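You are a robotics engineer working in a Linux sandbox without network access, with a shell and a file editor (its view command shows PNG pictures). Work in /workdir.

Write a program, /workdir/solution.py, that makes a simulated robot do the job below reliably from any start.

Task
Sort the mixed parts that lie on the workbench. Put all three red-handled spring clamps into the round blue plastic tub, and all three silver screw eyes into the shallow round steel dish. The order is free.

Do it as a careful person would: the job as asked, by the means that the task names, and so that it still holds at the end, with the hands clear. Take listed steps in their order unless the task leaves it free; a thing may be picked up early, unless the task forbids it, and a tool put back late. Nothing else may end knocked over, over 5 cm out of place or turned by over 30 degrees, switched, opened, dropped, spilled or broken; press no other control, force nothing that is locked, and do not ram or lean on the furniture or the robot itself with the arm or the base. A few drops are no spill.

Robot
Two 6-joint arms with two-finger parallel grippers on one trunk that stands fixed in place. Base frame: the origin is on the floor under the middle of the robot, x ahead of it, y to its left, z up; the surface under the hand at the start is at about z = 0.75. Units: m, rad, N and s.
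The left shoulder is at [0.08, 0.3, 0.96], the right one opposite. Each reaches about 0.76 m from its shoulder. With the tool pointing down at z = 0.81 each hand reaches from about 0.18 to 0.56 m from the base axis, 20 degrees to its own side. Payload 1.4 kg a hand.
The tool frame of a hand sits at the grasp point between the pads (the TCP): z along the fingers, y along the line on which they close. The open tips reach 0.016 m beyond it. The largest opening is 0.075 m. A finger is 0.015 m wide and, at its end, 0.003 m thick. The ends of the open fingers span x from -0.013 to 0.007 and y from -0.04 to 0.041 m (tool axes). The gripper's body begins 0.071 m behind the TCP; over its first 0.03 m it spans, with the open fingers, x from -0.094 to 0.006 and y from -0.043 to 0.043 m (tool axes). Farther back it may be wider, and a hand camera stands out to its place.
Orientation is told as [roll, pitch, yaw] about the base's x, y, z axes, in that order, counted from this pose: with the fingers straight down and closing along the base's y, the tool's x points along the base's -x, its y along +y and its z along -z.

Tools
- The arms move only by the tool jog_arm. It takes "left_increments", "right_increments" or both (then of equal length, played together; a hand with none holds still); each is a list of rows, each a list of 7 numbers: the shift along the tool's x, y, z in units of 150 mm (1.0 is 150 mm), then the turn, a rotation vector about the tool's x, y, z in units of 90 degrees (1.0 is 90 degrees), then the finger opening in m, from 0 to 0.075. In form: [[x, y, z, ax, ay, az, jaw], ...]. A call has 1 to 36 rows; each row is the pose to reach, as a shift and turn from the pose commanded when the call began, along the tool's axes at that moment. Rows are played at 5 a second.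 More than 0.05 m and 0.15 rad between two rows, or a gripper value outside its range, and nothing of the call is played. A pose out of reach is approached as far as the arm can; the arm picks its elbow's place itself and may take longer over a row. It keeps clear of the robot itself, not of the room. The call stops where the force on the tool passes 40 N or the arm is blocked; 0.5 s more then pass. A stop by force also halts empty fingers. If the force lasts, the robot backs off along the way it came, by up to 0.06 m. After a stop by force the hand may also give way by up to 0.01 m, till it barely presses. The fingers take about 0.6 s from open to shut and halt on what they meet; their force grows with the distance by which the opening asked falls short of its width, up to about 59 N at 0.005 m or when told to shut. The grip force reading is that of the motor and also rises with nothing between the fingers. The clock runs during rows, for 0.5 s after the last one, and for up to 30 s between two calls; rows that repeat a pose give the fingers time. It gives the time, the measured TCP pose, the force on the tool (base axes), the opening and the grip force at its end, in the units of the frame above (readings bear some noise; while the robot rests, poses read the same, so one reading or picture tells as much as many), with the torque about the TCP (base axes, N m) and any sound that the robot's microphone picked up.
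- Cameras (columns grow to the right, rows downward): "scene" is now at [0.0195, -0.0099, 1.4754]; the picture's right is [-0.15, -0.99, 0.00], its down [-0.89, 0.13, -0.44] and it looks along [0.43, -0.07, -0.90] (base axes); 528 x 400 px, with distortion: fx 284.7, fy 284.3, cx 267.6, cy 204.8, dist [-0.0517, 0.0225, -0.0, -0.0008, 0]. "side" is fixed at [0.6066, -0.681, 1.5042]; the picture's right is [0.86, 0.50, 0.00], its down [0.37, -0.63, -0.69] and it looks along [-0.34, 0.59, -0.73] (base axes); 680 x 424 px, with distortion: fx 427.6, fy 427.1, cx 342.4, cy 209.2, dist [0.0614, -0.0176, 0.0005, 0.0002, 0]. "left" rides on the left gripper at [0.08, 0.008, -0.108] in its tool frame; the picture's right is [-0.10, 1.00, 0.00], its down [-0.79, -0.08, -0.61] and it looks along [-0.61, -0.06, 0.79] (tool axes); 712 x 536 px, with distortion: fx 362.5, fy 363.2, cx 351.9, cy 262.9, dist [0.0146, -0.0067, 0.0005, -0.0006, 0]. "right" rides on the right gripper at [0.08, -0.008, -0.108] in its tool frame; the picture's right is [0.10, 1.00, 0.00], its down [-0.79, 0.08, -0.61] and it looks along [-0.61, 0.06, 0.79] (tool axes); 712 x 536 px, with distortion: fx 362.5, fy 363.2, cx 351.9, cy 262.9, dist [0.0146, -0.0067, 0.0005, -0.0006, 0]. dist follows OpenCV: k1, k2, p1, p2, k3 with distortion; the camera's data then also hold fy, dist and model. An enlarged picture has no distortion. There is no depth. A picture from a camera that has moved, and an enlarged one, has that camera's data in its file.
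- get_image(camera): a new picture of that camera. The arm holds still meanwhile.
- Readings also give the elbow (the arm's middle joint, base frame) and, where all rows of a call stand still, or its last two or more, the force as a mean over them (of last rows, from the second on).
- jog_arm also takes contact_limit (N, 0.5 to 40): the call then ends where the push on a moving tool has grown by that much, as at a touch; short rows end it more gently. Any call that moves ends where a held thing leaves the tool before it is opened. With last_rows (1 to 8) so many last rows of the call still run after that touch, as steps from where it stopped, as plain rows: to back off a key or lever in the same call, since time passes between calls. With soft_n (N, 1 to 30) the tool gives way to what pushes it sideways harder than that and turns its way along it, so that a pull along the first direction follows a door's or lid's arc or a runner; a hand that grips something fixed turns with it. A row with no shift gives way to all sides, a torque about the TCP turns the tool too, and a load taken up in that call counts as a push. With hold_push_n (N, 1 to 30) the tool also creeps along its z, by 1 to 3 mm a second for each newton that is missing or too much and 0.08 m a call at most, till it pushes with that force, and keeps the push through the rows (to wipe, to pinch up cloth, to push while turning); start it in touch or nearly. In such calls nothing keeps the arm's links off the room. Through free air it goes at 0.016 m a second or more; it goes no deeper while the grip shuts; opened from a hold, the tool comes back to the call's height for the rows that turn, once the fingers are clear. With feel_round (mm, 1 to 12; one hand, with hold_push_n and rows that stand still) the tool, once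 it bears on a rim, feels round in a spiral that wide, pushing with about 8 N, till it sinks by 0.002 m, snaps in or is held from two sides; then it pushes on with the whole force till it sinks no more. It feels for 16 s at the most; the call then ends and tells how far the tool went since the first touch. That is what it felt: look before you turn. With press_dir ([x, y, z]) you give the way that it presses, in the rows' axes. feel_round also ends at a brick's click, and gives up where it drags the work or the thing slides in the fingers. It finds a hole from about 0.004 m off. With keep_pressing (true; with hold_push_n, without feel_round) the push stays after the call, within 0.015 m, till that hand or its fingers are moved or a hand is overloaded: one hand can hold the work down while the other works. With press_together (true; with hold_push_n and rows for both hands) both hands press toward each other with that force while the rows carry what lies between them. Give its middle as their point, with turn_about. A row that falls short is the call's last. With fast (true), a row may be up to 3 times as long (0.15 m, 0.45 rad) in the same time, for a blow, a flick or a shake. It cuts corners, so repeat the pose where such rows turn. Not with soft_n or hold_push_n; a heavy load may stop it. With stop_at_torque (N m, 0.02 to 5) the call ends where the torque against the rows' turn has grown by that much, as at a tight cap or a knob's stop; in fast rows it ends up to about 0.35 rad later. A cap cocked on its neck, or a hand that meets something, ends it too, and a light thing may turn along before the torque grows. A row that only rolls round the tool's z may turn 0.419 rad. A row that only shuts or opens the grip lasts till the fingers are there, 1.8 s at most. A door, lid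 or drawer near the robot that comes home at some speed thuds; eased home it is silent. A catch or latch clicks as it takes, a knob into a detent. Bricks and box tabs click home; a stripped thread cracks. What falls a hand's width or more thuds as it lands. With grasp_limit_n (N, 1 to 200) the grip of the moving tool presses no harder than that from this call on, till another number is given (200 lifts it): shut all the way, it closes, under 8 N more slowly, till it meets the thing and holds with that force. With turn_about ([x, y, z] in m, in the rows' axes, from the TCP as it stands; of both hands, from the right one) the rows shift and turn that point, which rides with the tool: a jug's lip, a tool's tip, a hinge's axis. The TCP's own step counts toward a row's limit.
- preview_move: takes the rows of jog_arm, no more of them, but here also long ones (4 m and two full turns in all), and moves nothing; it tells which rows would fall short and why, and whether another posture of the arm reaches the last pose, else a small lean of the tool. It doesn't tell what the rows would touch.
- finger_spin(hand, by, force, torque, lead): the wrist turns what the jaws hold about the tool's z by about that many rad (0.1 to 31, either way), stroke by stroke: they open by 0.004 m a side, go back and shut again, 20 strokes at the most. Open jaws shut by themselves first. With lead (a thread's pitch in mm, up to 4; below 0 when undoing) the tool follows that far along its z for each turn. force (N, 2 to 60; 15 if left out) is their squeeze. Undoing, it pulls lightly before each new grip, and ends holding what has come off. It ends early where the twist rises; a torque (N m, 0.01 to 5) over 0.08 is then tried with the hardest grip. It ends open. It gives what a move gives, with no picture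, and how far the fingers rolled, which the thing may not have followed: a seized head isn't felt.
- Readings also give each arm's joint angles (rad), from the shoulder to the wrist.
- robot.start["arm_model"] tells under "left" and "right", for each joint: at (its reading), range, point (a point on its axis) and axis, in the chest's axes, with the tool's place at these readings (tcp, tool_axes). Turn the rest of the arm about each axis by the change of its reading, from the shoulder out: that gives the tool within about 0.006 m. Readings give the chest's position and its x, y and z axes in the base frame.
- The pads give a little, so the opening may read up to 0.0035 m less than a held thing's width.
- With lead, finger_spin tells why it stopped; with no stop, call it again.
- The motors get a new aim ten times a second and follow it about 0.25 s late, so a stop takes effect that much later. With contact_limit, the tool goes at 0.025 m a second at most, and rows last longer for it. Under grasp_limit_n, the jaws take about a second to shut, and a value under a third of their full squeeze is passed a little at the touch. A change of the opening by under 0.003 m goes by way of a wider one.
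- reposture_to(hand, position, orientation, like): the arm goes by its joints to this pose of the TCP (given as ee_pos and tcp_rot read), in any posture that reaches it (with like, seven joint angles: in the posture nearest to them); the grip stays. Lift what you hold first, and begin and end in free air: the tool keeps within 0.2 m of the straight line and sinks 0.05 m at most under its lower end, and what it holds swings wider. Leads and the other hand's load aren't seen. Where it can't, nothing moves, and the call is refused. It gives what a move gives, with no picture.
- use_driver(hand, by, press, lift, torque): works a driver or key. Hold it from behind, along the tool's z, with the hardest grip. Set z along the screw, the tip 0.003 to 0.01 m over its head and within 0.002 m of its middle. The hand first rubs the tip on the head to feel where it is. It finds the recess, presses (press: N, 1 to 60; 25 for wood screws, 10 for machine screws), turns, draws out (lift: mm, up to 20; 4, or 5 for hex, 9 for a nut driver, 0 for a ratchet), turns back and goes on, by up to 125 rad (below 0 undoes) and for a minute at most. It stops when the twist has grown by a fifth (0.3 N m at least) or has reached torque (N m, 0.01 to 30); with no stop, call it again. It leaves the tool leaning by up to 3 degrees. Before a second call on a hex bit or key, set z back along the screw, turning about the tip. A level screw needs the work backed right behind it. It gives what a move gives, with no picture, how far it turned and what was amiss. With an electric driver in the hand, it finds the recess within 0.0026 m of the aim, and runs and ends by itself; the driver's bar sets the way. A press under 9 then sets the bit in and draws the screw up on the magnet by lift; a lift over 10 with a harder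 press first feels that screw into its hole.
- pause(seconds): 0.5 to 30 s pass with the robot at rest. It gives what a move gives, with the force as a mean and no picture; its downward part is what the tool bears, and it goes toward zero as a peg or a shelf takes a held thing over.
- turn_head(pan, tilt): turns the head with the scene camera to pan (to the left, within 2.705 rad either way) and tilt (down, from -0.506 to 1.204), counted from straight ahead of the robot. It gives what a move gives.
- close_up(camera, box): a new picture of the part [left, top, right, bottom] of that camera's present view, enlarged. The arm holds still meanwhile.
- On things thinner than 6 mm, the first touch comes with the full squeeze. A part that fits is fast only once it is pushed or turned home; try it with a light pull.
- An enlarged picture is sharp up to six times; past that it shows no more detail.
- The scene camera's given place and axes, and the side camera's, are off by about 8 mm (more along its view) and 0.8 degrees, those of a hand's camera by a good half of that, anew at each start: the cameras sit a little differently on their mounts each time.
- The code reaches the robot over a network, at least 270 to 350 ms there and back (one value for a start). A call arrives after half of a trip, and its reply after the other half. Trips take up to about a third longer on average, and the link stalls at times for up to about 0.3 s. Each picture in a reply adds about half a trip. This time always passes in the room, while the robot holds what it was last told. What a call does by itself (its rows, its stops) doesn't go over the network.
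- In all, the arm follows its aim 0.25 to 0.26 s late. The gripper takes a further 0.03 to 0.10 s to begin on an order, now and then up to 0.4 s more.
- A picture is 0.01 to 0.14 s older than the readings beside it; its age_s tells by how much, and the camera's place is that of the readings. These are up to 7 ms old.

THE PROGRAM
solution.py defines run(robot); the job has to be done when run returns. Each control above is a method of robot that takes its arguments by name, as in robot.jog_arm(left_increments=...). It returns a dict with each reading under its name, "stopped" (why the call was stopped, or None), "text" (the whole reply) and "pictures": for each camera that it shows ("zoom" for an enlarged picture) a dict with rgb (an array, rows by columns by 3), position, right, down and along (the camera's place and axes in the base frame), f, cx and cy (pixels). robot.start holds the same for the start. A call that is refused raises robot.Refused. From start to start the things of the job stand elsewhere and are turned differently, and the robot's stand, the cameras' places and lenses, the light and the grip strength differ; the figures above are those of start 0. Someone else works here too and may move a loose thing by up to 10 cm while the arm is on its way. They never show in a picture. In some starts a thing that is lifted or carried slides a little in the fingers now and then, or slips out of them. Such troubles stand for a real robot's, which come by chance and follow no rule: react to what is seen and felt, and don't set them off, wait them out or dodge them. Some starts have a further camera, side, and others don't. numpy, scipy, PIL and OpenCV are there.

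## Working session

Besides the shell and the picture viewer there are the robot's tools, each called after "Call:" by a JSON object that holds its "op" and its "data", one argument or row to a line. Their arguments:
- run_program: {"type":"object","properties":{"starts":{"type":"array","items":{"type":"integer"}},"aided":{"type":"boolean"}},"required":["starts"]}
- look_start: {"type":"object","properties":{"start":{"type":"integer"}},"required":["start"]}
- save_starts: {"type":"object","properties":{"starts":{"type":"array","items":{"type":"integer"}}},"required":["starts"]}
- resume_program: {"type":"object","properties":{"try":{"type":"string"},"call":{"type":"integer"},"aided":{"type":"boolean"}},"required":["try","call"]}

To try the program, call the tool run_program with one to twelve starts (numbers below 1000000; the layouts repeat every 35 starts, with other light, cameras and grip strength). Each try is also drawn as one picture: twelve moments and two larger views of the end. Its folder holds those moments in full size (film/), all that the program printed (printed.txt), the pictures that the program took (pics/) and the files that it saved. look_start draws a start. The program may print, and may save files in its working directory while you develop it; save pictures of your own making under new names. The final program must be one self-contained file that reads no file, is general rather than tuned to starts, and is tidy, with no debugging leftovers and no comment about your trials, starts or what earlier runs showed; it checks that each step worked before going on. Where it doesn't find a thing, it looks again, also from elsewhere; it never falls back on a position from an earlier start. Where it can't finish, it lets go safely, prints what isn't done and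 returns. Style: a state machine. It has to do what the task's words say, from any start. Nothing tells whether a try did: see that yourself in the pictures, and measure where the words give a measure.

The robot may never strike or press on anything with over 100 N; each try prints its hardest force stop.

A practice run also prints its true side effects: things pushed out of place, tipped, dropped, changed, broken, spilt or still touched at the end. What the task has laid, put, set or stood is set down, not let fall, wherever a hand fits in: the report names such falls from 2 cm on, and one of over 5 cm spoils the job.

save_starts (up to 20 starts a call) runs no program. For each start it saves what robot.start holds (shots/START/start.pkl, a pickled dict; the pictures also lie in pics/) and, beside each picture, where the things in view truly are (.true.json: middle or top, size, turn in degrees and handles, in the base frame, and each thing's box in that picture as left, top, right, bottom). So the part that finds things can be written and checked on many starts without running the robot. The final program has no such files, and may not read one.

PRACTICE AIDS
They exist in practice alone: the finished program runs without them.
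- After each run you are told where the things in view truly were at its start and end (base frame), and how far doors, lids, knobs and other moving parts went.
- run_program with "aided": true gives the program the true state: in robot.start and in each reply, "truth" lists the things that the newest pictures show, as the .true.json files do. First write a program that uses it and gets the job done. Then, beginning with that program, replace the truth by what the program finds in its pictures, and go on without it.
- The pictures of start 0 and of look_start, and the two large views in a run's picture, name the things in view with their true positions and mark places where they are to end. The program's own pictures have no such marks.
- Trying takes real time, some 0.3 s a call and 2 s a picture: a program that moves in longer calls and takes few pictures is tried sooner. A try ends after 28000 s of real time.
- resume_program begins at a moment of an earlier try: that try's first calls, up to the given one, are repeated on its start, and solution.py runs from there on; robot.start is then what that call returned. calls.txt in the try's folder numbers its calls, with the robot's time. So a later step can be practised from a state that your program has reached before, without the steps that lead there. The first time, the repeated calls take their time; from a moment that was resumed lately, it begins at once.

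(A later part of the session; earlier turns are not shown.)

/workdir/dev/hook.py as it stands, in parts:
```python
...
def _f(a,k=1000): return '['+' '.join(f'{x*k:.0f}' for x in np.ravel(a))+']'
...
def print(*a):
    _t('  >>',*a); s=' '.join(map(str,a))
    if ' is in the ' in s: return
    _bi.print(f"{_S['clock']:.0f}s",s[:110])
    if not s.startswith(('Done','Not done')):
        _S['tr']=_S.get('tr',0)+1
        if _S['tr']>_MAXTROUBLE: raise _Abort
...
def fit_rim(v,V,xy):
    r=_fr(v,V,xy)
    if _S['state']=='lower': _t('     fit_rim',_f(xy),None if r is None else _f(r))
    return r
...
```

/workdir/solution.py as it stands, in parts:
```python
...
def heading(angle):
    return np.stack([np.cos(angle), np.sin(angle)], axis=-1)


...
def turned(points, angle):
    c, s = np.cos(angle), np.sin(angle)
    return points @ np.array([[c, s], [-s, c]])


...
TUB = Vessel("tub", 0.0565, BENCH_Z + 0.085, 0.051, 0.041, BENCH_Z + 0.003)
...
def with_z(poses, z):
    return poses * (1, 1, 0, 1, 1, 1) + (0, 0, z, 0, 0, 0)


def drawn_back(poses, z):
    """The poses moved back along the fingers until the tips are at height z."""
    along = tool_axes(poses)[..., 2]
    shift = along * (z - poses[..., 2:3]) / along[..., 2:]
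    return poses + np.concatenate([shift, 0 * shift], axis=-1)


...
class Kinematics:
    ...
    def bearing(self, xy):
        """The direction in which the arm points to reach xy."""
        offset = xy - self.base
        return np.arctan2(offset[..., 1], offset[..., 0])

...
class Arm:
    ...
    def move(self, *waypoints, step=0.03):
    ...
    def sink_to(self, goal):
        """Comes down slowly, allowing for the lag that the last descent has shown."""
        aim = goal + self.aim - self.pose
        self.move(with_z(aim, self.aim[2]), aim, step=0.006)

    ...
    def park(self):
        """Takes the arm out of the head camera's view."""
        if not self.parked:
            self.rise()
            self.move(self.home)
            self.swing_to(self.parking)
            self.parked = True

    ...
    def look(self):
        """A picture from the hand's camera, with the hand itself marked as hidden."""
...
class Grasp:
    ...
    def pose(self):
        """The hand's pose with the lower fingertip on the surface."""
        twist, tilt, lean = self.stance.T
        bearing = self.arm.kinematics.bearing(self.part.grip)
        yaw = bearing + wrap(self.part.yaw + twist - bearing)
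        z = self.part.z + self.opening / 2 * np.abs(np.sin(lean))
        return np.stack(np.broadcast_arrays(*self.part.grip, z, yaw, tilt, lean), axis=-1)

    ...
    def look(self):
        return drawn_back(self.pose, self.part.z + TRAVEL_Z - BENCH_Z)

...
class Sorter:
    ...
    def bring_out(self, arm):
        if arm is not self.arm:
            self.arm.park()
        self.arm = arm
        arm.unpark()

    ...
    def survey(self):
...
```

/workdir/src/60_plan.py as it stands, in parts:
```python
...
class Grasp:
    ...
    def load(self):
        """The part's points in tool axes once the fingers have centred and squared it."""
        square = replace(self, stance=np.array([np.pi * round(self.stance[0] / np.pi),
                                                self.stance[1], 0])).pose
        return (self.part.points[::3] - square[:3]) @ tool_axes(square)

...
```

```bash
cd /workdir
cat > dev/moves.py <<'E'
import pickle,sys,numpy as np
for run in sys.argv[1:]:
    L=pickle.load(open(run+'/log.pkl','rb')); last={}; print('--',run)
    for e in L[1:]:
        if e[0]!='call': continue
        _,n,state,name,k,r=e
        for t in r.get('truth',[]):
            if t['name'] in('nut tub','steel parts dish','eye tray','clamp tray','foam pad'):
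                c=np.r_[np.array(t['centre'])*1000,t.get('yaw',0),t.get('tilt',0)]; p=last.get(t['name'])
                if p is not None and np.abs(c-p).max()>1.5: print(n,state,name,t['name'],(c-p).round().astype(int),'tilt',c[4])
                if p is None or np.abs(c-p).max()>1.5: last[t['name']]=c
E
python dev/moves.py runs/010_start{1,10,5,13}; grep -A16 "== lower" runs/010_start1/trace.txt | grep -B4 -A13 fit_rim | cut -c1-150 | head -60
```

```text
-- runs/010_start1
86 lower jog_arm nut tub [2 1 1 0 0] tilt 0.0
87 let_go jog_arm nut tub [ 3  4  0 -3  0] tilt 0.0
112 lower jog_arm nut tub [2 0 1 0 2] tilt 2.0
114 lower jog_arm nut tub [ 9  6 -2  1 -2] tilt 0.0
115 lower jog_arm nut tub [3 3 0 0 0] tilt 0.0
179 lower jog_arm nut tub [3 1 4 0 5] tilt 5.0
181 lower jog_arm nut tub [10  8 -4  0 -5] tilt 0.0
182 lower jog_arm nut tub [ 2  1  0 -1  0] tilt 0.0
183 let_go jog_arm nut tub [  0   6   0 -12   0] tilt 0.0
-- runs/010_start10
28 lower jog_arm nut tub [2 4 2 0 2] tilt 2.0
29 let_go jog_arm nut tub [1 2 1 1 2] tilt 4.0
30 let_go jog_arm nut tub [-4  0 -3 -1 -4] tilt 0.0
117 lower jog_arm nut tub [2 1 0 1 0] tilt 0.0
118 let_go jog_arm nut tub [2 6 1 2 0] tilt 0.0
119 let_go jog_arm nut tub [-5  0 -1  3  0] tilt 0.0
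178 lower jog_arm nut tub [7 4 0 0 0] tilt 0.0
179 let_go jog_arm nut tub [-1  2  1  0  0] tilt 0.0
180 let_go jog_arm nut tub [-6  1 -1  3  0] tilt 0.0
-- runs/010_start5
107 lower jog_arm nut tub [2 1 1 0 0] tilt 0.0
108 let_go jog_arm nut tub [2 1 1 3 3] tilt 3.0
109 let_go jog_arm nut tub [-1 -1 -2  0 -3] tilt 0.0
143 let_go jog_arm nut tub [2 1 0 0 0] tilt 0.0
205 lower jog_arm nut tub [7 1 0 0 0] tilt 0.0
207 let_go jog_arm nut tub [-6  0  0  1  0] tilt 0.0
-- runs/010_start13
89 let_go jog_arm nut tub [4 2 1 1 0] tilt 0.0
90 let_go jog_arm nut tub [  -1    0   -1 -359    0] tilt 0.0
122 let_go jog_arm nut tub [5 3 1 1 0] tilt 0.0
== lower t=170 right pose [559 -144 858]/0.31 0.32 0.00 aim [562 -146 875]/0.30 0.34 0.00 herr -0.6
  82 173.6 jog r n1 [568 -147 872]/0.30 0.35 0.00 F [-9 -3 -2] w17.1   
  83 175.9 jog r n7 [569 -147 823]/0.30 0.35 0.00 F [1 -0 2] w17.1   
  84 get_image right log#114 
     fit_rim [562 -152] [561 -153 834]
  85 179.3 jog r n9 [568 -152 779]/0.29 0.34 0.00 F [-0 -0 2] w17.2   
  86 180.9 jog r n3 [567 -152 771]/0.29 0.34 0.00 F [-2 -0 2] w17.2   
== let_go t=181 right pose [567 -152 772]/0.29 0.34 0.00 aim [565 -155 770]/0.28 0.33 -0.00 herr -1.9
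  87 182.9 jog r n2 [568 -152 770]/0.29 0.34 -0.00 F [-2 -0 0] w26.9   
  88 185.2 jog r n7 [563 -154 863]/0.29 0.31 -0.00 F [-3 -1 -4] w27.1   
  89 186.8 jog r n2 [563 -155 862]/0.28 0.31 -0.00 F [-2 0 -2] w0.0   
  90 188.5 jog r n2 [563 -154 863]/0.28 0.31 -0.00 F [6 1 1] w74.8   
  91 get_image right log#121 
  >> spring clamp 1 is in the tub
== survey t=188 right pose [563 -154 865]/0.28 0.31 -0.00 aim [565 -155 880]/0.28 0.33 -0.00 herr -1.9
  92 192.0 jog r n10 [325 -301 932]/-0.00 0.10 -0.00 F [4 1 2] w74.8   
  93 194.0 rep r n0 [129 -550 977]/-1.30 0.01 -0.01 F [-0 3 -2] w74.8   
--
== lower t=231 right pose [587 -143 873]/0.28 0.46 0.00 aim [589 -139 877]/0.29 0.46 0.00 herr -0.4
  111 233.4 jog r n1 [585 -140 868]/0.29 0.46 -0.00 F [4 1 2] w17.5   
  112 235.7 jog r n7 [590 -137 829]/0.29 0.49 -0.00 F [0 -0 2] w17.4   
  113 get_image right log#153 
     fit_rim [569 -143] [569 -143 836]
  114 239.0 jog r n9 [584 -139 779]/0.30 0.44 0.00 F [-4 -0 2] w17.4   
  115 240.3 jog r n2 [589 -137 777]/0.31 0.47 -0.00 F [4 1 2] w17.4   
== let_go t=240 right pose [589 -137 776]/0.31 0.47 -0.00 aim [585 -137 774]/0.31 0.45 -0.00 herr 0.6
  116 242.4 jog r n2 [589 -138 778]/0.31 0.47 -0.01 F [0 0 -0] w27.0   
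  117 244.7 jog r n7 [582 -140 861]/0.31 0.43 -0.00 F [-8 -3 -4] w27.0   
  118 246.1 jog r n2 [583 -140 863]/0.31 0.44 -0.00 F [-2 -0 -2] w0.1   
  119 248.0 jog r n2 [583 -140 863]/0.31 0.44 -0.00 F [-0 0 -3] w74.5   
  120 get_image right log#160 
  >> spring clamp 2 is in the tub
== survey t=248 right pose [582 -140 863]/0.31 0.44 -0.00 aim [585 -137 880]/0.31 0.45 -0.00 herr 0.6
  121 251.7 jog r n11 [323 -299 933]/-0.00 0.10 -0.00 F [5 2 1] w74.5   
  122 253.7 rep r n0 [129 -549 980]/-1.30 -0.00 -0.01 F [-1 4 -3] w74.5   
--
--
== lower t=358 right pose [593 -126 869]/0.32 0.46 0.01 aim [597 -128 876]/0.31 0.46 0.00 herr -0.2
  178 364.3 jog r n1 [594 -128 868]/0.32 0.46 0.00 F [-9 -3 -2] w17.2   
  179 366.8 jog r n7 [606 -125 828]/0.31 0.50 0.00 F [9 2 3] w17.2   
  180 get_image right log#242 
     fit_rim [581 -135] [589 -135 837]
  181 370.0 jog r n8 [600 -132 788]/0.31 0.43 0.00 F [2 1 3] w17.2   
  182 371.9 jog r n5 [603 -132 786]/0.30 0.45 -0.00 F [-2 -1 10] w17.2   
== let_go t=372 right pose [603 -132 784]/0.30 0.45 -0.00 aim [606 -132 767]/0.30 0.45 -0.00 herr 1.8
  183 373.4 jog r n2 [608 -130 780]/0.31 0.46 0.00 F [2 1 6] w27.2   
  184 375.8 jog r n7 [606 -130 874]/0.31 0.46 0.00 F [-13 -4 -2] w27.1   
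  185 377.5 jog r n2 [606 -130 874]/0.30 0.46 -0.00 F [-5 -1 -1] w0.2   
  186 379.7 jog r n2 [607 -130 875]/0.30 0.46 -0.00 F [2 2 1] w74.8   
  187 get_image right log#249 
  >> spring clamp 3 is in the tub
== survey t=380 right pose [606 -130 873]/0.30 0.46 -0.00 aim [606 -132 880]/0.30 0.45 -0.00 herr 1.8
  188 383.7 jog r n12 [321 -300 931]/-0.00 0.10 -0.00 F [7 0 1] w74.8   
  189 385.8 rep r n0 [129 -549 981]/-1.30 0.00 -0.00 F [-2 2 -2] w74.8   
```

```bash
cd /workdir; cat > dev/rel.py <<'E'
"""per tub release: true clamp place relative to true tub along/aside the hand's heading, height, tub moves"""
import pickle,sys,re,numpy as np
from scipy.spatial.transform import Rotation
for run in sys.argv[1:]:
    L=pickle.load(open(run+'/log.pkl','rb')); tub=None; out=''; print('--',run)
    for e in L[1:]:
        if e[0]!='call': continue
        _,n,state,name,k,r=e
        T=r.get('truth',[]); t=[x for x in T if x['name']=='nut tub']
        prev=tub
        if t: tub=np.array(t[0]['centre']); tt=t[0]['tilt']
        if name!='jog_arm' or state not in('lower','let_go') or tub is None: continue
        h='left' if 'left_increments' in k else 'right'
        R=Rotation.from_euler('xyz',r[h+'_tcp_rot']).as_matrix()@np.diag([-1.,1,-1]); tip=np.array(r[h+'_ee_pos'])+.016*R[:,2]; yaw=r[h+'_tcp_rot'][2]
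        if np.linalg.norm(tip[:2]-tub[:2])>.045: continue
        M=np.array([[np.cos(yaw),np.sin(yaw)],[-np.sin(yaw),np.cos(yaw)]]); f=lambda v:','.join(f'{x*1000:.0f}' for x in v)
        mv=M@(tub-prev)[:2]; w=r[h+'_gripper_width']
        if w>.035 or w<.003:
            if out: print(out); out=''
            continue
        if not out: out=f'{n} t{-r[h+"_tcp_rot"][1]:.2f}'
        cl=[np.array(x['centre']) for x in T if x['name']=='spring clamp']; cl=min(cl,key=lambda c:np.linalg.norm(c-tip)) if cl else tip*0
        out+=f' |{"o" if state=="let_go" else ""} {f(M@(tip-tub)[:2])},z{f(tip[2:])}'+(f' c{f(cl[2:])}' if tip[2]<.8 else '')+(f' MV({f(mv)})' if np.abs(mv).max()>.0015 else '')+(f' T{tt}' if tt else '')
E
python dev/rel.py runs/010_start{1,10,5,13}; grep -h -B0 "fit_rim" runs/010_start*/trace.txt | tr '\n' ' '; grep -h "plan_release" runs/010_start13/trace.txt | tail -4
```

```text
-- runs/010_start1
82 t0.35 | 11,5,z872 | 12,5,z823 | 10,1,z779 c779 | 6,0,z771 c771 MV(2,0) |o 4,-3,z770 c762 MV(4,3) |o -2,-4,z863
111 t0.46 | 23,3,z868 | 27,5,z829 MV(2,-1) T2 | 10,2,z779 c781 MV(10,3) | 12,-0,z777 c779 MV(4,2) |o 12,-1,z778 c774 |o 5,-1,z861
178 t0.46 | 20,7,z868 | 29,7,z828 MV(4,-0) T5 | 8,-3,z788 c790 MV(12,4) | 10,-4,z786 c789 MV(2,0) |o 13,-9,z780 c772 MV(2,6) |o 12,-8,z874
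-- runs/010_start10
24 t0.35 | 6,3,z876 | 8,4,z825 | 6,-0,z775 c781 | 3,-3,z764 c770 MV(4,3) T2 |o 2,-4,z764 c762 MV(2,1) T4 |o 0,-7,z863 MV(-3,2)
113 t0.35 | 8,5,z873 | 7,5,z822 | 9,-2,z776 c783 | 7,-1,z771 c778 MV(2,-0) |o 3,-5,z768 c772 MV(5,4) |o -1,-9,z862 MV(-4,3)
174 t0.34 | 7,7,z865 | 8,6,z820 | 6,-2,z779 c786 | 6,-2,z778 c786 MV(8,-0) |o 3,-4,z767 c772 MV(0,2) |o -3,-8,z859 MV(-5,4)
-- runs/010_start5
103 t0.34 | 7,3,z872 | 9,2,z821 | 11,1,z779 c783 | 7,-1,z764 c769 MV(2,1) |o 5,-2,z764 c761 MV(2,1) T3 |o 1,-1,z869
138 t0.33 | 9,-1,z866 | 10,-0,z818 | 12,1,z778 c783 | 8,1,z769 c774 |o 6,0,z769 c772 MV(2,1) |o 0,1,z865
201 t0.35 | 10,0,z880 | 9,1,z829 | 10,0,z781 c784 | 11,2,z779 c784 MV(6,-0) |o 4,1,z764 c772 |o 2,1,z875 MV(-5,-0)
-- runs/010_start13
84 t0.35 | 12,1,z878 | 12,2,z828 | 11,4,z780 c784 | 8,4,z768 c773 |o 5,4,z767 c760 MV(3,-0) |o 0,3,z872
117 t0.34 | 5,2,z873 | 11,3,z825 | 9,4,z780 c785 | 10,3,z770 c775 |o 5,3,z768 c772 MV(4,0) |o 1,3,z869
178 t0.34 | 8,4,z872 | 12,3,z824 | 11,3,z781 c784 | 11,3,z780 c784 |o 11,3,z781 c783 |o 2,3,z867
     fit_rim [562 -152] [561 -153 834] --      fit_rim [569 -143] [569 -143 836] --      fit_rim [581 -135] [589 -135 837] --      fit_rim [485 -63] [487 -67 835] --      fit_rim [484 -57] [487 -62 834] --      fit_rim [483 -51] [486 -55 834] --      fit_rim [479 -138] [477 -138 835] --      fit_rim [481 -136] [480 -136 835] --      fit_rim [486 -132] [484 -134 835] --      fit_rim [421 -240] [421 -241 835] --      fit_rim [424 -239] [424 -238 835] --      fit_rim [425 -238] [426 -237 835]      plan_release ('[512 -9 763]/-0.60 0.46 0.00', 0.18) 0.9s
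     plan_release ('[510 -137 770]/0.35 0.34 0.00', 1.62) 0.5s
     plan_release ('[488 -131 770]/0.38 0.34 0.00', 1.62) 5.6s
     plan_release ('[491 -130 770]/0.38 0.34 0.00', 1.62) 6.7s
```

```bash
cd /workdir; grep -n -B22 -A8 "Trouble" runs/010_start5/trace.txt | cut -c1-220; ls runs/010_start5 runs/010_start5/film | head -40
```

```text
66-     plan_grasp ('l', 'clamp[310 -295]y2.37 s0.67', ('[312 -297 750]/-1.03 0.70 0.00', [2.89, 0.7, 0.0], 0.033, 2.47)) 0.3s
67-     plan_release None 0.5s
68-== approach t=66 right pose [130 -549 980]/-1.30 0.01 -0.01 aim [130 -550 980]/-1.30 0.00 0.00 herr -1.9
69-  38 73.7 rep r n0 [322 -300 937]/-0.00 0.10 0.00 F [2 -0 2] w74.9   
70-  39 preview_move  log#53 {'every row is in reach': ''}
71-  40 76.8 jog r n9 [278 -314 874]/-0.77 0.10 0.29 F [4 -2 1] w74.9   
72-  41 get_image right log#55 
73-     find_parts clamp[373 -371]y-2.81 s0.87 clamp[318 -282]y2.43 s0.68 0.2s
74-     find_vessel ('tub', '[417 -236 834]') 0.0s
75-     find_vessel ('dish', None) 0.0s
76-     plan_grasp ('r', 'clamp[318 -282]y2.43 s0.68', ('[320 -284 756]/-0.71 0.10 0.30', [3.14, 0.1, 0.3], 0.04, 1.41)) 0.3s
77-== descend t=77 right pose [278 -314 875]/-0.77 0.10 0.29 aim [277 -315 875]/-0.78 0.10 0.30 herr -1.9
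78-  42 79.6 jog r n1 [283 -304 872]/-0.72 0.09 0.29 F [-2 0 -0] w39.8   
79-  43 82.5 jog r n10 [323 -284 788]/-0.71 0.10 0.31 F [-0 -1 3] w39.8   
80-  44 get_image right log#61 
81-     find_parts clampU[377 -345]y-0.54 s1.05 clamp[316 -283]y2.44 s0.64 0.3s
82-  45 84.7 jog r n2 [317 -284 784]/-0.71 0.10 0.30 F [1 -1 2] w39.8   
83-  46 89.1 jog r n18 [319 -285 757]/-0.71 0.10 0.30 F [-0 -1 8] w39.8 {'hold_push_n': 4}  
84-  47 get_image right log#65 
85-     find_parts clampU[360 -341]y-0.58 s1.19 clamp[315 -283]y2.43 s0.62 0.2s
86-== grip t=89 right pose [319 -284 756]/-0.71 0.10 0.30 aim [316 -285 746]/-0.70 0.10 0.29 herr 0.9
87-  48 91.2 jog r n2 [317 -285 755]/-0.71 0.10 0.30 F [-1 0 1] w27.1  stopped in row 1 (right hand): the force on the tool passed its limit  {'stops so far': '1, the hardest at 40 N'}
88:  >> Trouble in GRIP: stopped in row 1 (right hand): the force on the tool passed its limit at 40 N (the readings are from after the stop)
89-== recover t=91 right pose [317 -285 754]/-0.71 0.10 0.30 aim [317 -285 754]/-0.71 0.10 0.30 herr 0.9
90-  49 93.6 jog r n8 [315 -286 876]/-0.71 0.09 0.29 F [-1 1 -3] w27.1   {'stops so far': '1, the hardest at 40 N'}
91-  >> spring clamp: the try was broken off
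92-== survey t=94 right pose [315 -286 875]/-0.71 0.09 0.29 aim [317 -285 880]/-0.71 0.10 0.30 herr 0.9
93-  50 96.3 jog r n9 [319 -299 940]/-0.00 0.10 0.00 F [-6 -0 -4] w27.1   {'stops so far': '1, the hardest at 40 N'}
94-  51 98.2 rep r n0 [130 -549 981]/-1.30 0.00 -0.00 F [-1 5 -4] w27.1   {'stops so far': '1, the hardest at 40 N'}
95-     find_vessel ('tub', '[409 -250 842]') 0.1s
96-     find_vessel ('dish', '[437 -12 808]') 0.1s
runs/010_start5:
calls.txt
film
film.png
log.pkl
pics
printed.txt
solution.py
trace.txt

runs/010_start5/film:
00_0s.png
01_20s.png
02_49s.png
03_66s.png
04_97s.png
05_124s.png
06_161s.png
07_195s.png
08_250s.png
09_294s.png
10_367s.png
11_434s.png
```

```bash
cd /workdir; cat > dev/e7.py <<'E'

def _exp(robot):
    S=Sorter(robot); S.survey(); a=S.arms[0]; S.bring_out(a); a.opening=.027
    xy=S.scene.vessels[TUB]; out=[]
    def see(tag,guess):
        v=a.look(); c=fit_rim(v,TUB,guess)
        T=[e for e in _LOG if e[0]=='call'][-1][5].get('truth',[]); t=[x for x in T if x['name']=='nut tub']
        if c is None: out.append(f'  {tag} none'); return np.r_[guess,TUB.rim_z]
        rel=np.r_[turned(a.pose[:2]-c[:2],-a.pose[3]),c[2]-a.pose[2]]
        tr=np.r_[turned(a.pose[:2]-t[0]['centre'][:2],-a.pose[3]),.835-a.pose[2]] if t else rel*0
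        out.append(f'  {tag} seen {_f(rel)} read-true {_f(tr)} tilt {t[0]["tilt"] if t else "?"}'); return c
    for tilt,off in ((.34,.003),(.46,.011),(.58,.018),(.22,-.005)):
        yaw=a.kinematics.bearing(xy); h=heading(yaw); l=heading(yaw+np.pi/2)
        P=lambda xy,z,f=0,s=0:np.r_[xy+(off+f)*h+s*l,z,yaw,tilt,0]
        out.append(f'tilt {tilt}')
        a.move(P(xy,.875,-.01)); c=see('top',xy); xy=c[:2]
        a.move(P(xy,c[2]-.012,-.01),step=.008); c=see('d12',xy); xy=c[:2]
        a.sink_to(P(xy,c[2]-.035,-.005)); c=see('d35',xy); xy=c[:2]
        a.sink_to(P(xy,c[2]-.05)); c=see('d50',xy); xy=c[:2]
        for depth,amp in ((.06,.014),(.068,.010)):
            a.sink_to(P(xy,c[2]-depth)); c=see(f'd{depth}',xy); xy=c[:2]; base=a.aim
            for tag,d in (('fwd',h),('back',-h),('mid',0*h),('left',l),('right',-l),('mid',0*h)):
                a.move(base+np.r_[amp*d,0,0,0,0],step=.004); c=see('   '+tag,xy); xy=c[:2]
        a.move(drawn_back(a.aim,.82),with_z(drawn_back(a.aim,.82),.88),step=.01)
        open('out.txt','w').write('\n'.join(out)+'\n')
    a.park()
_run=_exp
E
cat src/*.py dev/hook.py dev/e7.py > solution.py; python -c "import solution"
```

```text
(no output)
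```

Call:
{"op": "run_program", "data": {
  "starts": [10,13],
  "aided": true
}}

```text
start 10: the program ran to its end; ended at 200 s after 160 calls; force stops 0; side effects: tub was pushed out of place; tub is still touched; picture: runs/011_start10/film.png
truly, at the start (base frame, m): spring clamp middle [0.365, -0.229, 0.756], turned -32.0 degrees; nut tub middle [0.487, -0.067, 0.792], turned -38.0 degrees; spring clamp middle [0.574, -0.216, 0.756], turned -162.0 degrees; spring clamp middle [0.464, -0.202, 0.756], turned -174.0 degrees; screw eye middle [0.492, 0.222, 0.753], turned -155.0 degrees; steel parts dish middle [0.53, 0.1, 0.771], turned -90.0 degrees; screw eye middle [0.405, 0.202, 0.753], turned -81.0 degrees; screw eye middle [0.421, 0.324, 0.753], turned 144.0 degrees; clamp lever middle [0.357, -0.243, 0.756], turned to -0.0 degrees (shut 0.0, open 27.0); clamp lever middle [0.461, -0.187, 0.756], turned to -0.0 degrees (shut 0.0, open 27.0); clamp lever middle [0.569, -0.201, 0.756], turned to -0.0 degrees (shut 0.0, open 27.0)
truly, at the end (base frame, m): spring clamp middle [0.365, -0.229, 0.756], turned -32.0 degrees; nut tub middle [0.12, -0.554, 1.011], turned -152.0 degrees; spring clamp middle [0.574, -0.216, 0.756], turned -162.0 degrees; spring clamp middle [0.464, -0.202, 0.756], turned -174.0 degrees; screw eye middle [0.492, 0.222, 0.753], turned -155.0 degrees; steel parts dish middle [0.53, 0.1, 0.771], turned -90.0 degrees; screw eye middle [0.405, 0.202, 0.753], turned -81.0 degrees; screw eye middle [0.421, 0.324, 0.753], turned 144.0 degrees
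truly, parts that move: clamp lever turns from 0 (shut) to 27 (open) degrees: -0 at the start, -0 to -0 on the way, -0 at the end; clamp lever turns from 0 (shut) to 27 (open) degrees: -0 at the start, -0 to -0 on the way, -0 at the end; clamp lever turns from 0 (shut) to 27 (open) degrees: -0 at the start, -0 to -0 on the way, -0 at the end
clock 200 real 534 calls 160

start 13: the program ran to its end; ended at 193 s after 160 calls; force stops 0; side effects: none; picture: runs/011_start13/film.png
truly, at the start (base frame, m): spring clamp middle [0.432, -0.239, 0.756], turned -29.0 degrees; nut tub middle [0.476, -0.143, 0.792], turned 179.0 degrees; spring clamp middle [0.532, -0.354, 0.756], turned -10.0 degrees; spring clamp middle [0.351, -0.251, 0.756], turned 162.0 degrees; screw eye middle [0.455, 0.189, 0.753], turned 32.0 degrees; steel parts dish middle [0.493, 0.007, 0.771], turned -91.0 degrees; screw eye middle [0.338, -0.048, 0.753], turned -13.0 degrees; screw eye middle [0.345, 0.192, 0.753], turned -13.0 degrees; clamp lever middle [0.355, -0.236, 0.756], turned to -0.0 degrees (shut 0.0, open 27.0); clamp lever middle [0.425, -0.254, 0.756], turned to -0.0 degrees (shut 0.0, open 27.0); clamp tray middle [0.612, 0.36, 0.766], turned -90.0 degrees; clamp lever middle [0.53, -0.37, 0.756], turned to -0.0 degrees (shut 0.0, open 27.0)
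truly, at the end (base frame, m): spring clamp middle [0.432, -0.239, 0.756], turned -29.0 degrees; nut tub middle [0.39, -0.146, 0.792], turned 174.0 degrees; spring clamp middle [0.532, -0.354, 0.756], turned -10.0 degrees; spring clamp middle [0.351, -0.251, 0.756], turned 162.0 degrees; screw eye middle [0.455, 0.189, 0.753], turned 32.0 degrees; steel parts dish middle [0.493, 0.007, 0.771], turned -91.0 degrees; screw eye middle [0.338, -0.048, 0.753], turned -13.0 degrees; screw eye middle [0.345, 0.192, 0.753], turned -13.0 degrees
truly, parts that move: clamp lever turns from 0 (shut) to 27 (open) degrees: -0 at the start, -0 to -0 on the way, -0 at the end; clamp lever turns from 0 (shut) to 27 (open) degrees: -0 at the start, -0 to -0 on the way, -0 at the end; clamp lever turns from 0 (shut) to 27 (open) degrees: -0 at the start, -0 to -0 on the way, -0 at the end
clock 193 real 511 calls 160
```

```bash
cd /workdir; paste <(cut -c1-62 runs/011_start10/out.txt | awk '{printf "%-62s\n",$0}') runs/011_start13/out.txt | sed 's/read-true/rt/g; s/  */ /g'
```

```text
tilt 0.34 	tilt 0.34
 top seen [5 -9 -46] rt [3 -5 -43] tilt 0 	 top none
 d12 seen [-5 3 5] rt [-7 4 9] tilt 0 	 d12 none
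 d35 none 	 d35 none
 d50 none 	 d50 none
 d0.06 none 	 d0.06 none
 fwd none 	 fwd none
 back none 	 back none
 mid none 	 mid none
 left none 	 left none
 right none 	 right none
 mid none 	 mid none
 d0.068 none 	 d0.068 none
 fwd none 	 fwd none
 back none 	 back none
 mid none 	 mid none
 left none 	 left none
 right none 	 right none
 mid none 	 mid none
tilt 0.46 	tilt 0.46
 top seen [3 -7 -37] rt [1 -4 -35] tilt 0 	 top none
 d12 seen [2 2 2] rt [1 3 6] tilt 0 	 d12 none
 d35 none 	 d35 none
 d50 none 	 d50 none
 d0.06 none 	 d0.06 none
 fwd none 	 fwd none
 back none 	 back none
 mid none 	 mid none
 left none 	 left none
 right none 	 right none
 mid none 	 mid none
 d0.068 none 	 d0.068 none
 fwd none 	 fwd none
 back none 	 back none
 mid none 	 mid none
 left none 	 left none
 right none 	 right none
 mid none 	 mid none
tilt 0.58 	tilt 0.58
 top seen [9 -7 -42] rt [10 -3 -38] tilt 0 	 top none
 d12 none 	 d12 none
 d35 none 	 d35 none
 d50 none 	 d50 none
 d0.06 none 	 d0.06 none
 fwd none 	 fwd none
 back none 	 back none
 mid none 	 mid none
 left none 	 left none
 right none 	 right none
 mid none 	 mid none
 d0.068 none 	 d0.068 none
 fwd none 	 fwd none
 back none 	 back none
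 mid none 	 mid none
 left none 	 left none
 right none 	 right none
 mid none 	 mid none
tilt 0.22 	tilt 0.22
 top none 	 top none
 d12 none 	 d12 none
 d35 none 	 d35 none
 d50 none 	 d50 none
 d0.06 none 	 d0.06 none
 fwd none 	 fwd none
 back none 	 back none
 mid none 	 mid none
 left none 	 left none
 right none 	 right none
 mid none 	 mid none
 d0.068 none 	 d0.068 none
 fwd none 	 fwd none
 back none 	 back none
 mid none 	 mid none
 left none 	 left none
 right none 	 right none
 mid none 	 mid none
```

```bash
cd /workdir && ls -la . src dev && wc -l src/*
```

```text
.:
total 104
drwxr-xr-x  8 agent agent  4096 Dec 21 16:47 .
drwxr-xr-x 22 root  root   4096 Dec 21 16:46 ..
drwxr-xr-x  2 agent agent  4096 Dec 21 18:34 dev
drwxr-xr-x  2 agent agent  4096 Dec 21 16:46 pics
drwxr-xr-x 27 agent agent  4096 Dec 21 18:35 runs
drwxr-xr-x 22 agent agent  4096 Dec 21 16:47 shots
-rw-r--r--  1 agent agent 68439 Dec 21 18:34 solution.py
drwxr-xr-x  2 agent agent  4096 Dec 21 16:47 src
drwxr-xr-x  3 agent agent  4096 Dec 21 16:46 start0

dev:
total 7860
drwxr-xr-x 2 agent agent    4096 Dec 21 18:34 .
drwxr-xr-x 8 agent agent    4096 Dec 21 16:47 ..
-rw-r--r-- 1 agent agent    1225 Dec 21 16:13 a5.py
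-rwxr-xr-x 1 agent agent     175 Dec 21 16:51 build.sh
-rw-r--r-- 1 agent agent     331 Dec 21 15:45 data.py
-rw-r--r-- 1 agent agent    1329 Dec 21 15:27 e1.py
-rw-r--r-- 1 agent agent    1317 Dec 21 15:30 e2.py
-rw-r--r-- 1 agent agent    3083 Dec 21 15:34 e3.py
-rw-r--r-- 1 agent agent    1973 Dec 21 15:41 e4.py
-rw-r--r-- 1 agent agent    1904 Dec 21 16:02 e5.py
-rw-r--r-- 1 agent agent    2702 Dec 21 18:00 e6.py
-rw-r--r-- 1 agent agent    1658 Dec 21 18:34 e7.py
-rw-r--r-- 1 agent agent     192 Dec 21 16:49 ed.py
-rw-r--r-- 1 agent agent     818 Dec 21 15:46 feat.py
-rw-r--r-- 1 agent agent    1716 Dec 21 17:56 fr.py
-rw-r--r-- 1 agent agent    1368 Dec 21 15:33 geo.py
-rw-r--r-- 1 agent agent     923 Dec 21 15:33 geo2.py
-rw-r--r-- 1 agent agent     757 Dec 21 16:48 geo3.py
-rw-r--r-- 1 agent agent    4334 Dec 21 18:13 hook.py
-rw-r--r-- 1 agent agent    1239 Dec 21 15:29 kin.py
-rw-r--r-- 1 agent agent    2930 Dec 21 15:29 l0.py
-rw-r--r-- 1 agent agent    1691 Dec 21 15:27 lib0.py
-rw-r--r-- 1 agent agent 2190802 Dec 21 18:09 m1.png
-rw-r--r-- 1 agent agent 2299795 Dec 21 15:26 m2.png
-rw-r--r-- 1 agent agent 3402596 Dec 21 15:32 m3.png
-rw-r--r-- 1 agent agent     923 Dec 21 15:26 mont.py
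-rw-r--r-- 1 agent agent     646 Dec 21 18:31 moves.py
-rw-r--r-- 1 agent agent    1542 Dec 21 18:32 rel.py
-rw-r--r-- 1 agent agent    2232 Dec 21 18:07 replay.py
-rw-r--r-- 1 agent agent    1556 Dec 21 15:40 shape.py
-rw-r--r-- 1 agent agent     416 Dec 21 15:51 show.py
-rw-r--r-- 1 agent agent    2024 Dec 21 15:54 th.py
-rw-r--r-- 1 agent agent     586 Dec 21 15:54 th2.py
-rw-r--r-- 1 agent agent     789 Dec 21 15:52 tips.py
-rw-r--r-- 1 agent agent     506 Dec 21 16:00 tm.py
-rw-r--r-- 1 agent agent    2729 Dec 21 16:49 tv.py
-rw-r--r-- 1 agent agent    1125 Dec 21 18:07 tves.py
-rw-r--r-- 1 agent agent    1093 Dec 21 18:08 tves2.py
-rw-r--r-- 1 agent agent     646 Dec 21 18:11 tves3.py

src:
total 76
drwxr-xr-x 2 agent agent  4096 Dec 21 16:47 .
drwxr-xr-x 8 agent agent  4096 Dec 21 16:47 ..
-rw-r--r-- 1 agent agent  6250 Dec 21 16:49 10_head.py
-rw-r--r-- 1 agent agent 11815 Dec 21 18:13 20_vision.py
-rw-r--r-- 1 agent agent  2907 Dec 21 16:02 30_mount.py
-rw-r--r-- 1 agent agent 10916 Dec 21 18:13 40_arm.py
-rw-r--r-- 1 agent agent  7201 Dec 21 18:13 50_scene.py
-rw-r--r-- 1 agent agent  7609 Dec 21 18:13 60_plan.py
-rw-r--r-- 1 agent agent 15749 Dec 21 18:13 70_states.py
  172 src/10_head.py
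  244 src/20_vision.py
   65 src/30_mount.py
  252 src/40_arm.py
  145 src/50_scene.py
  163 src/60_plan.py
  346 src/70_states.py
 1387 total
```

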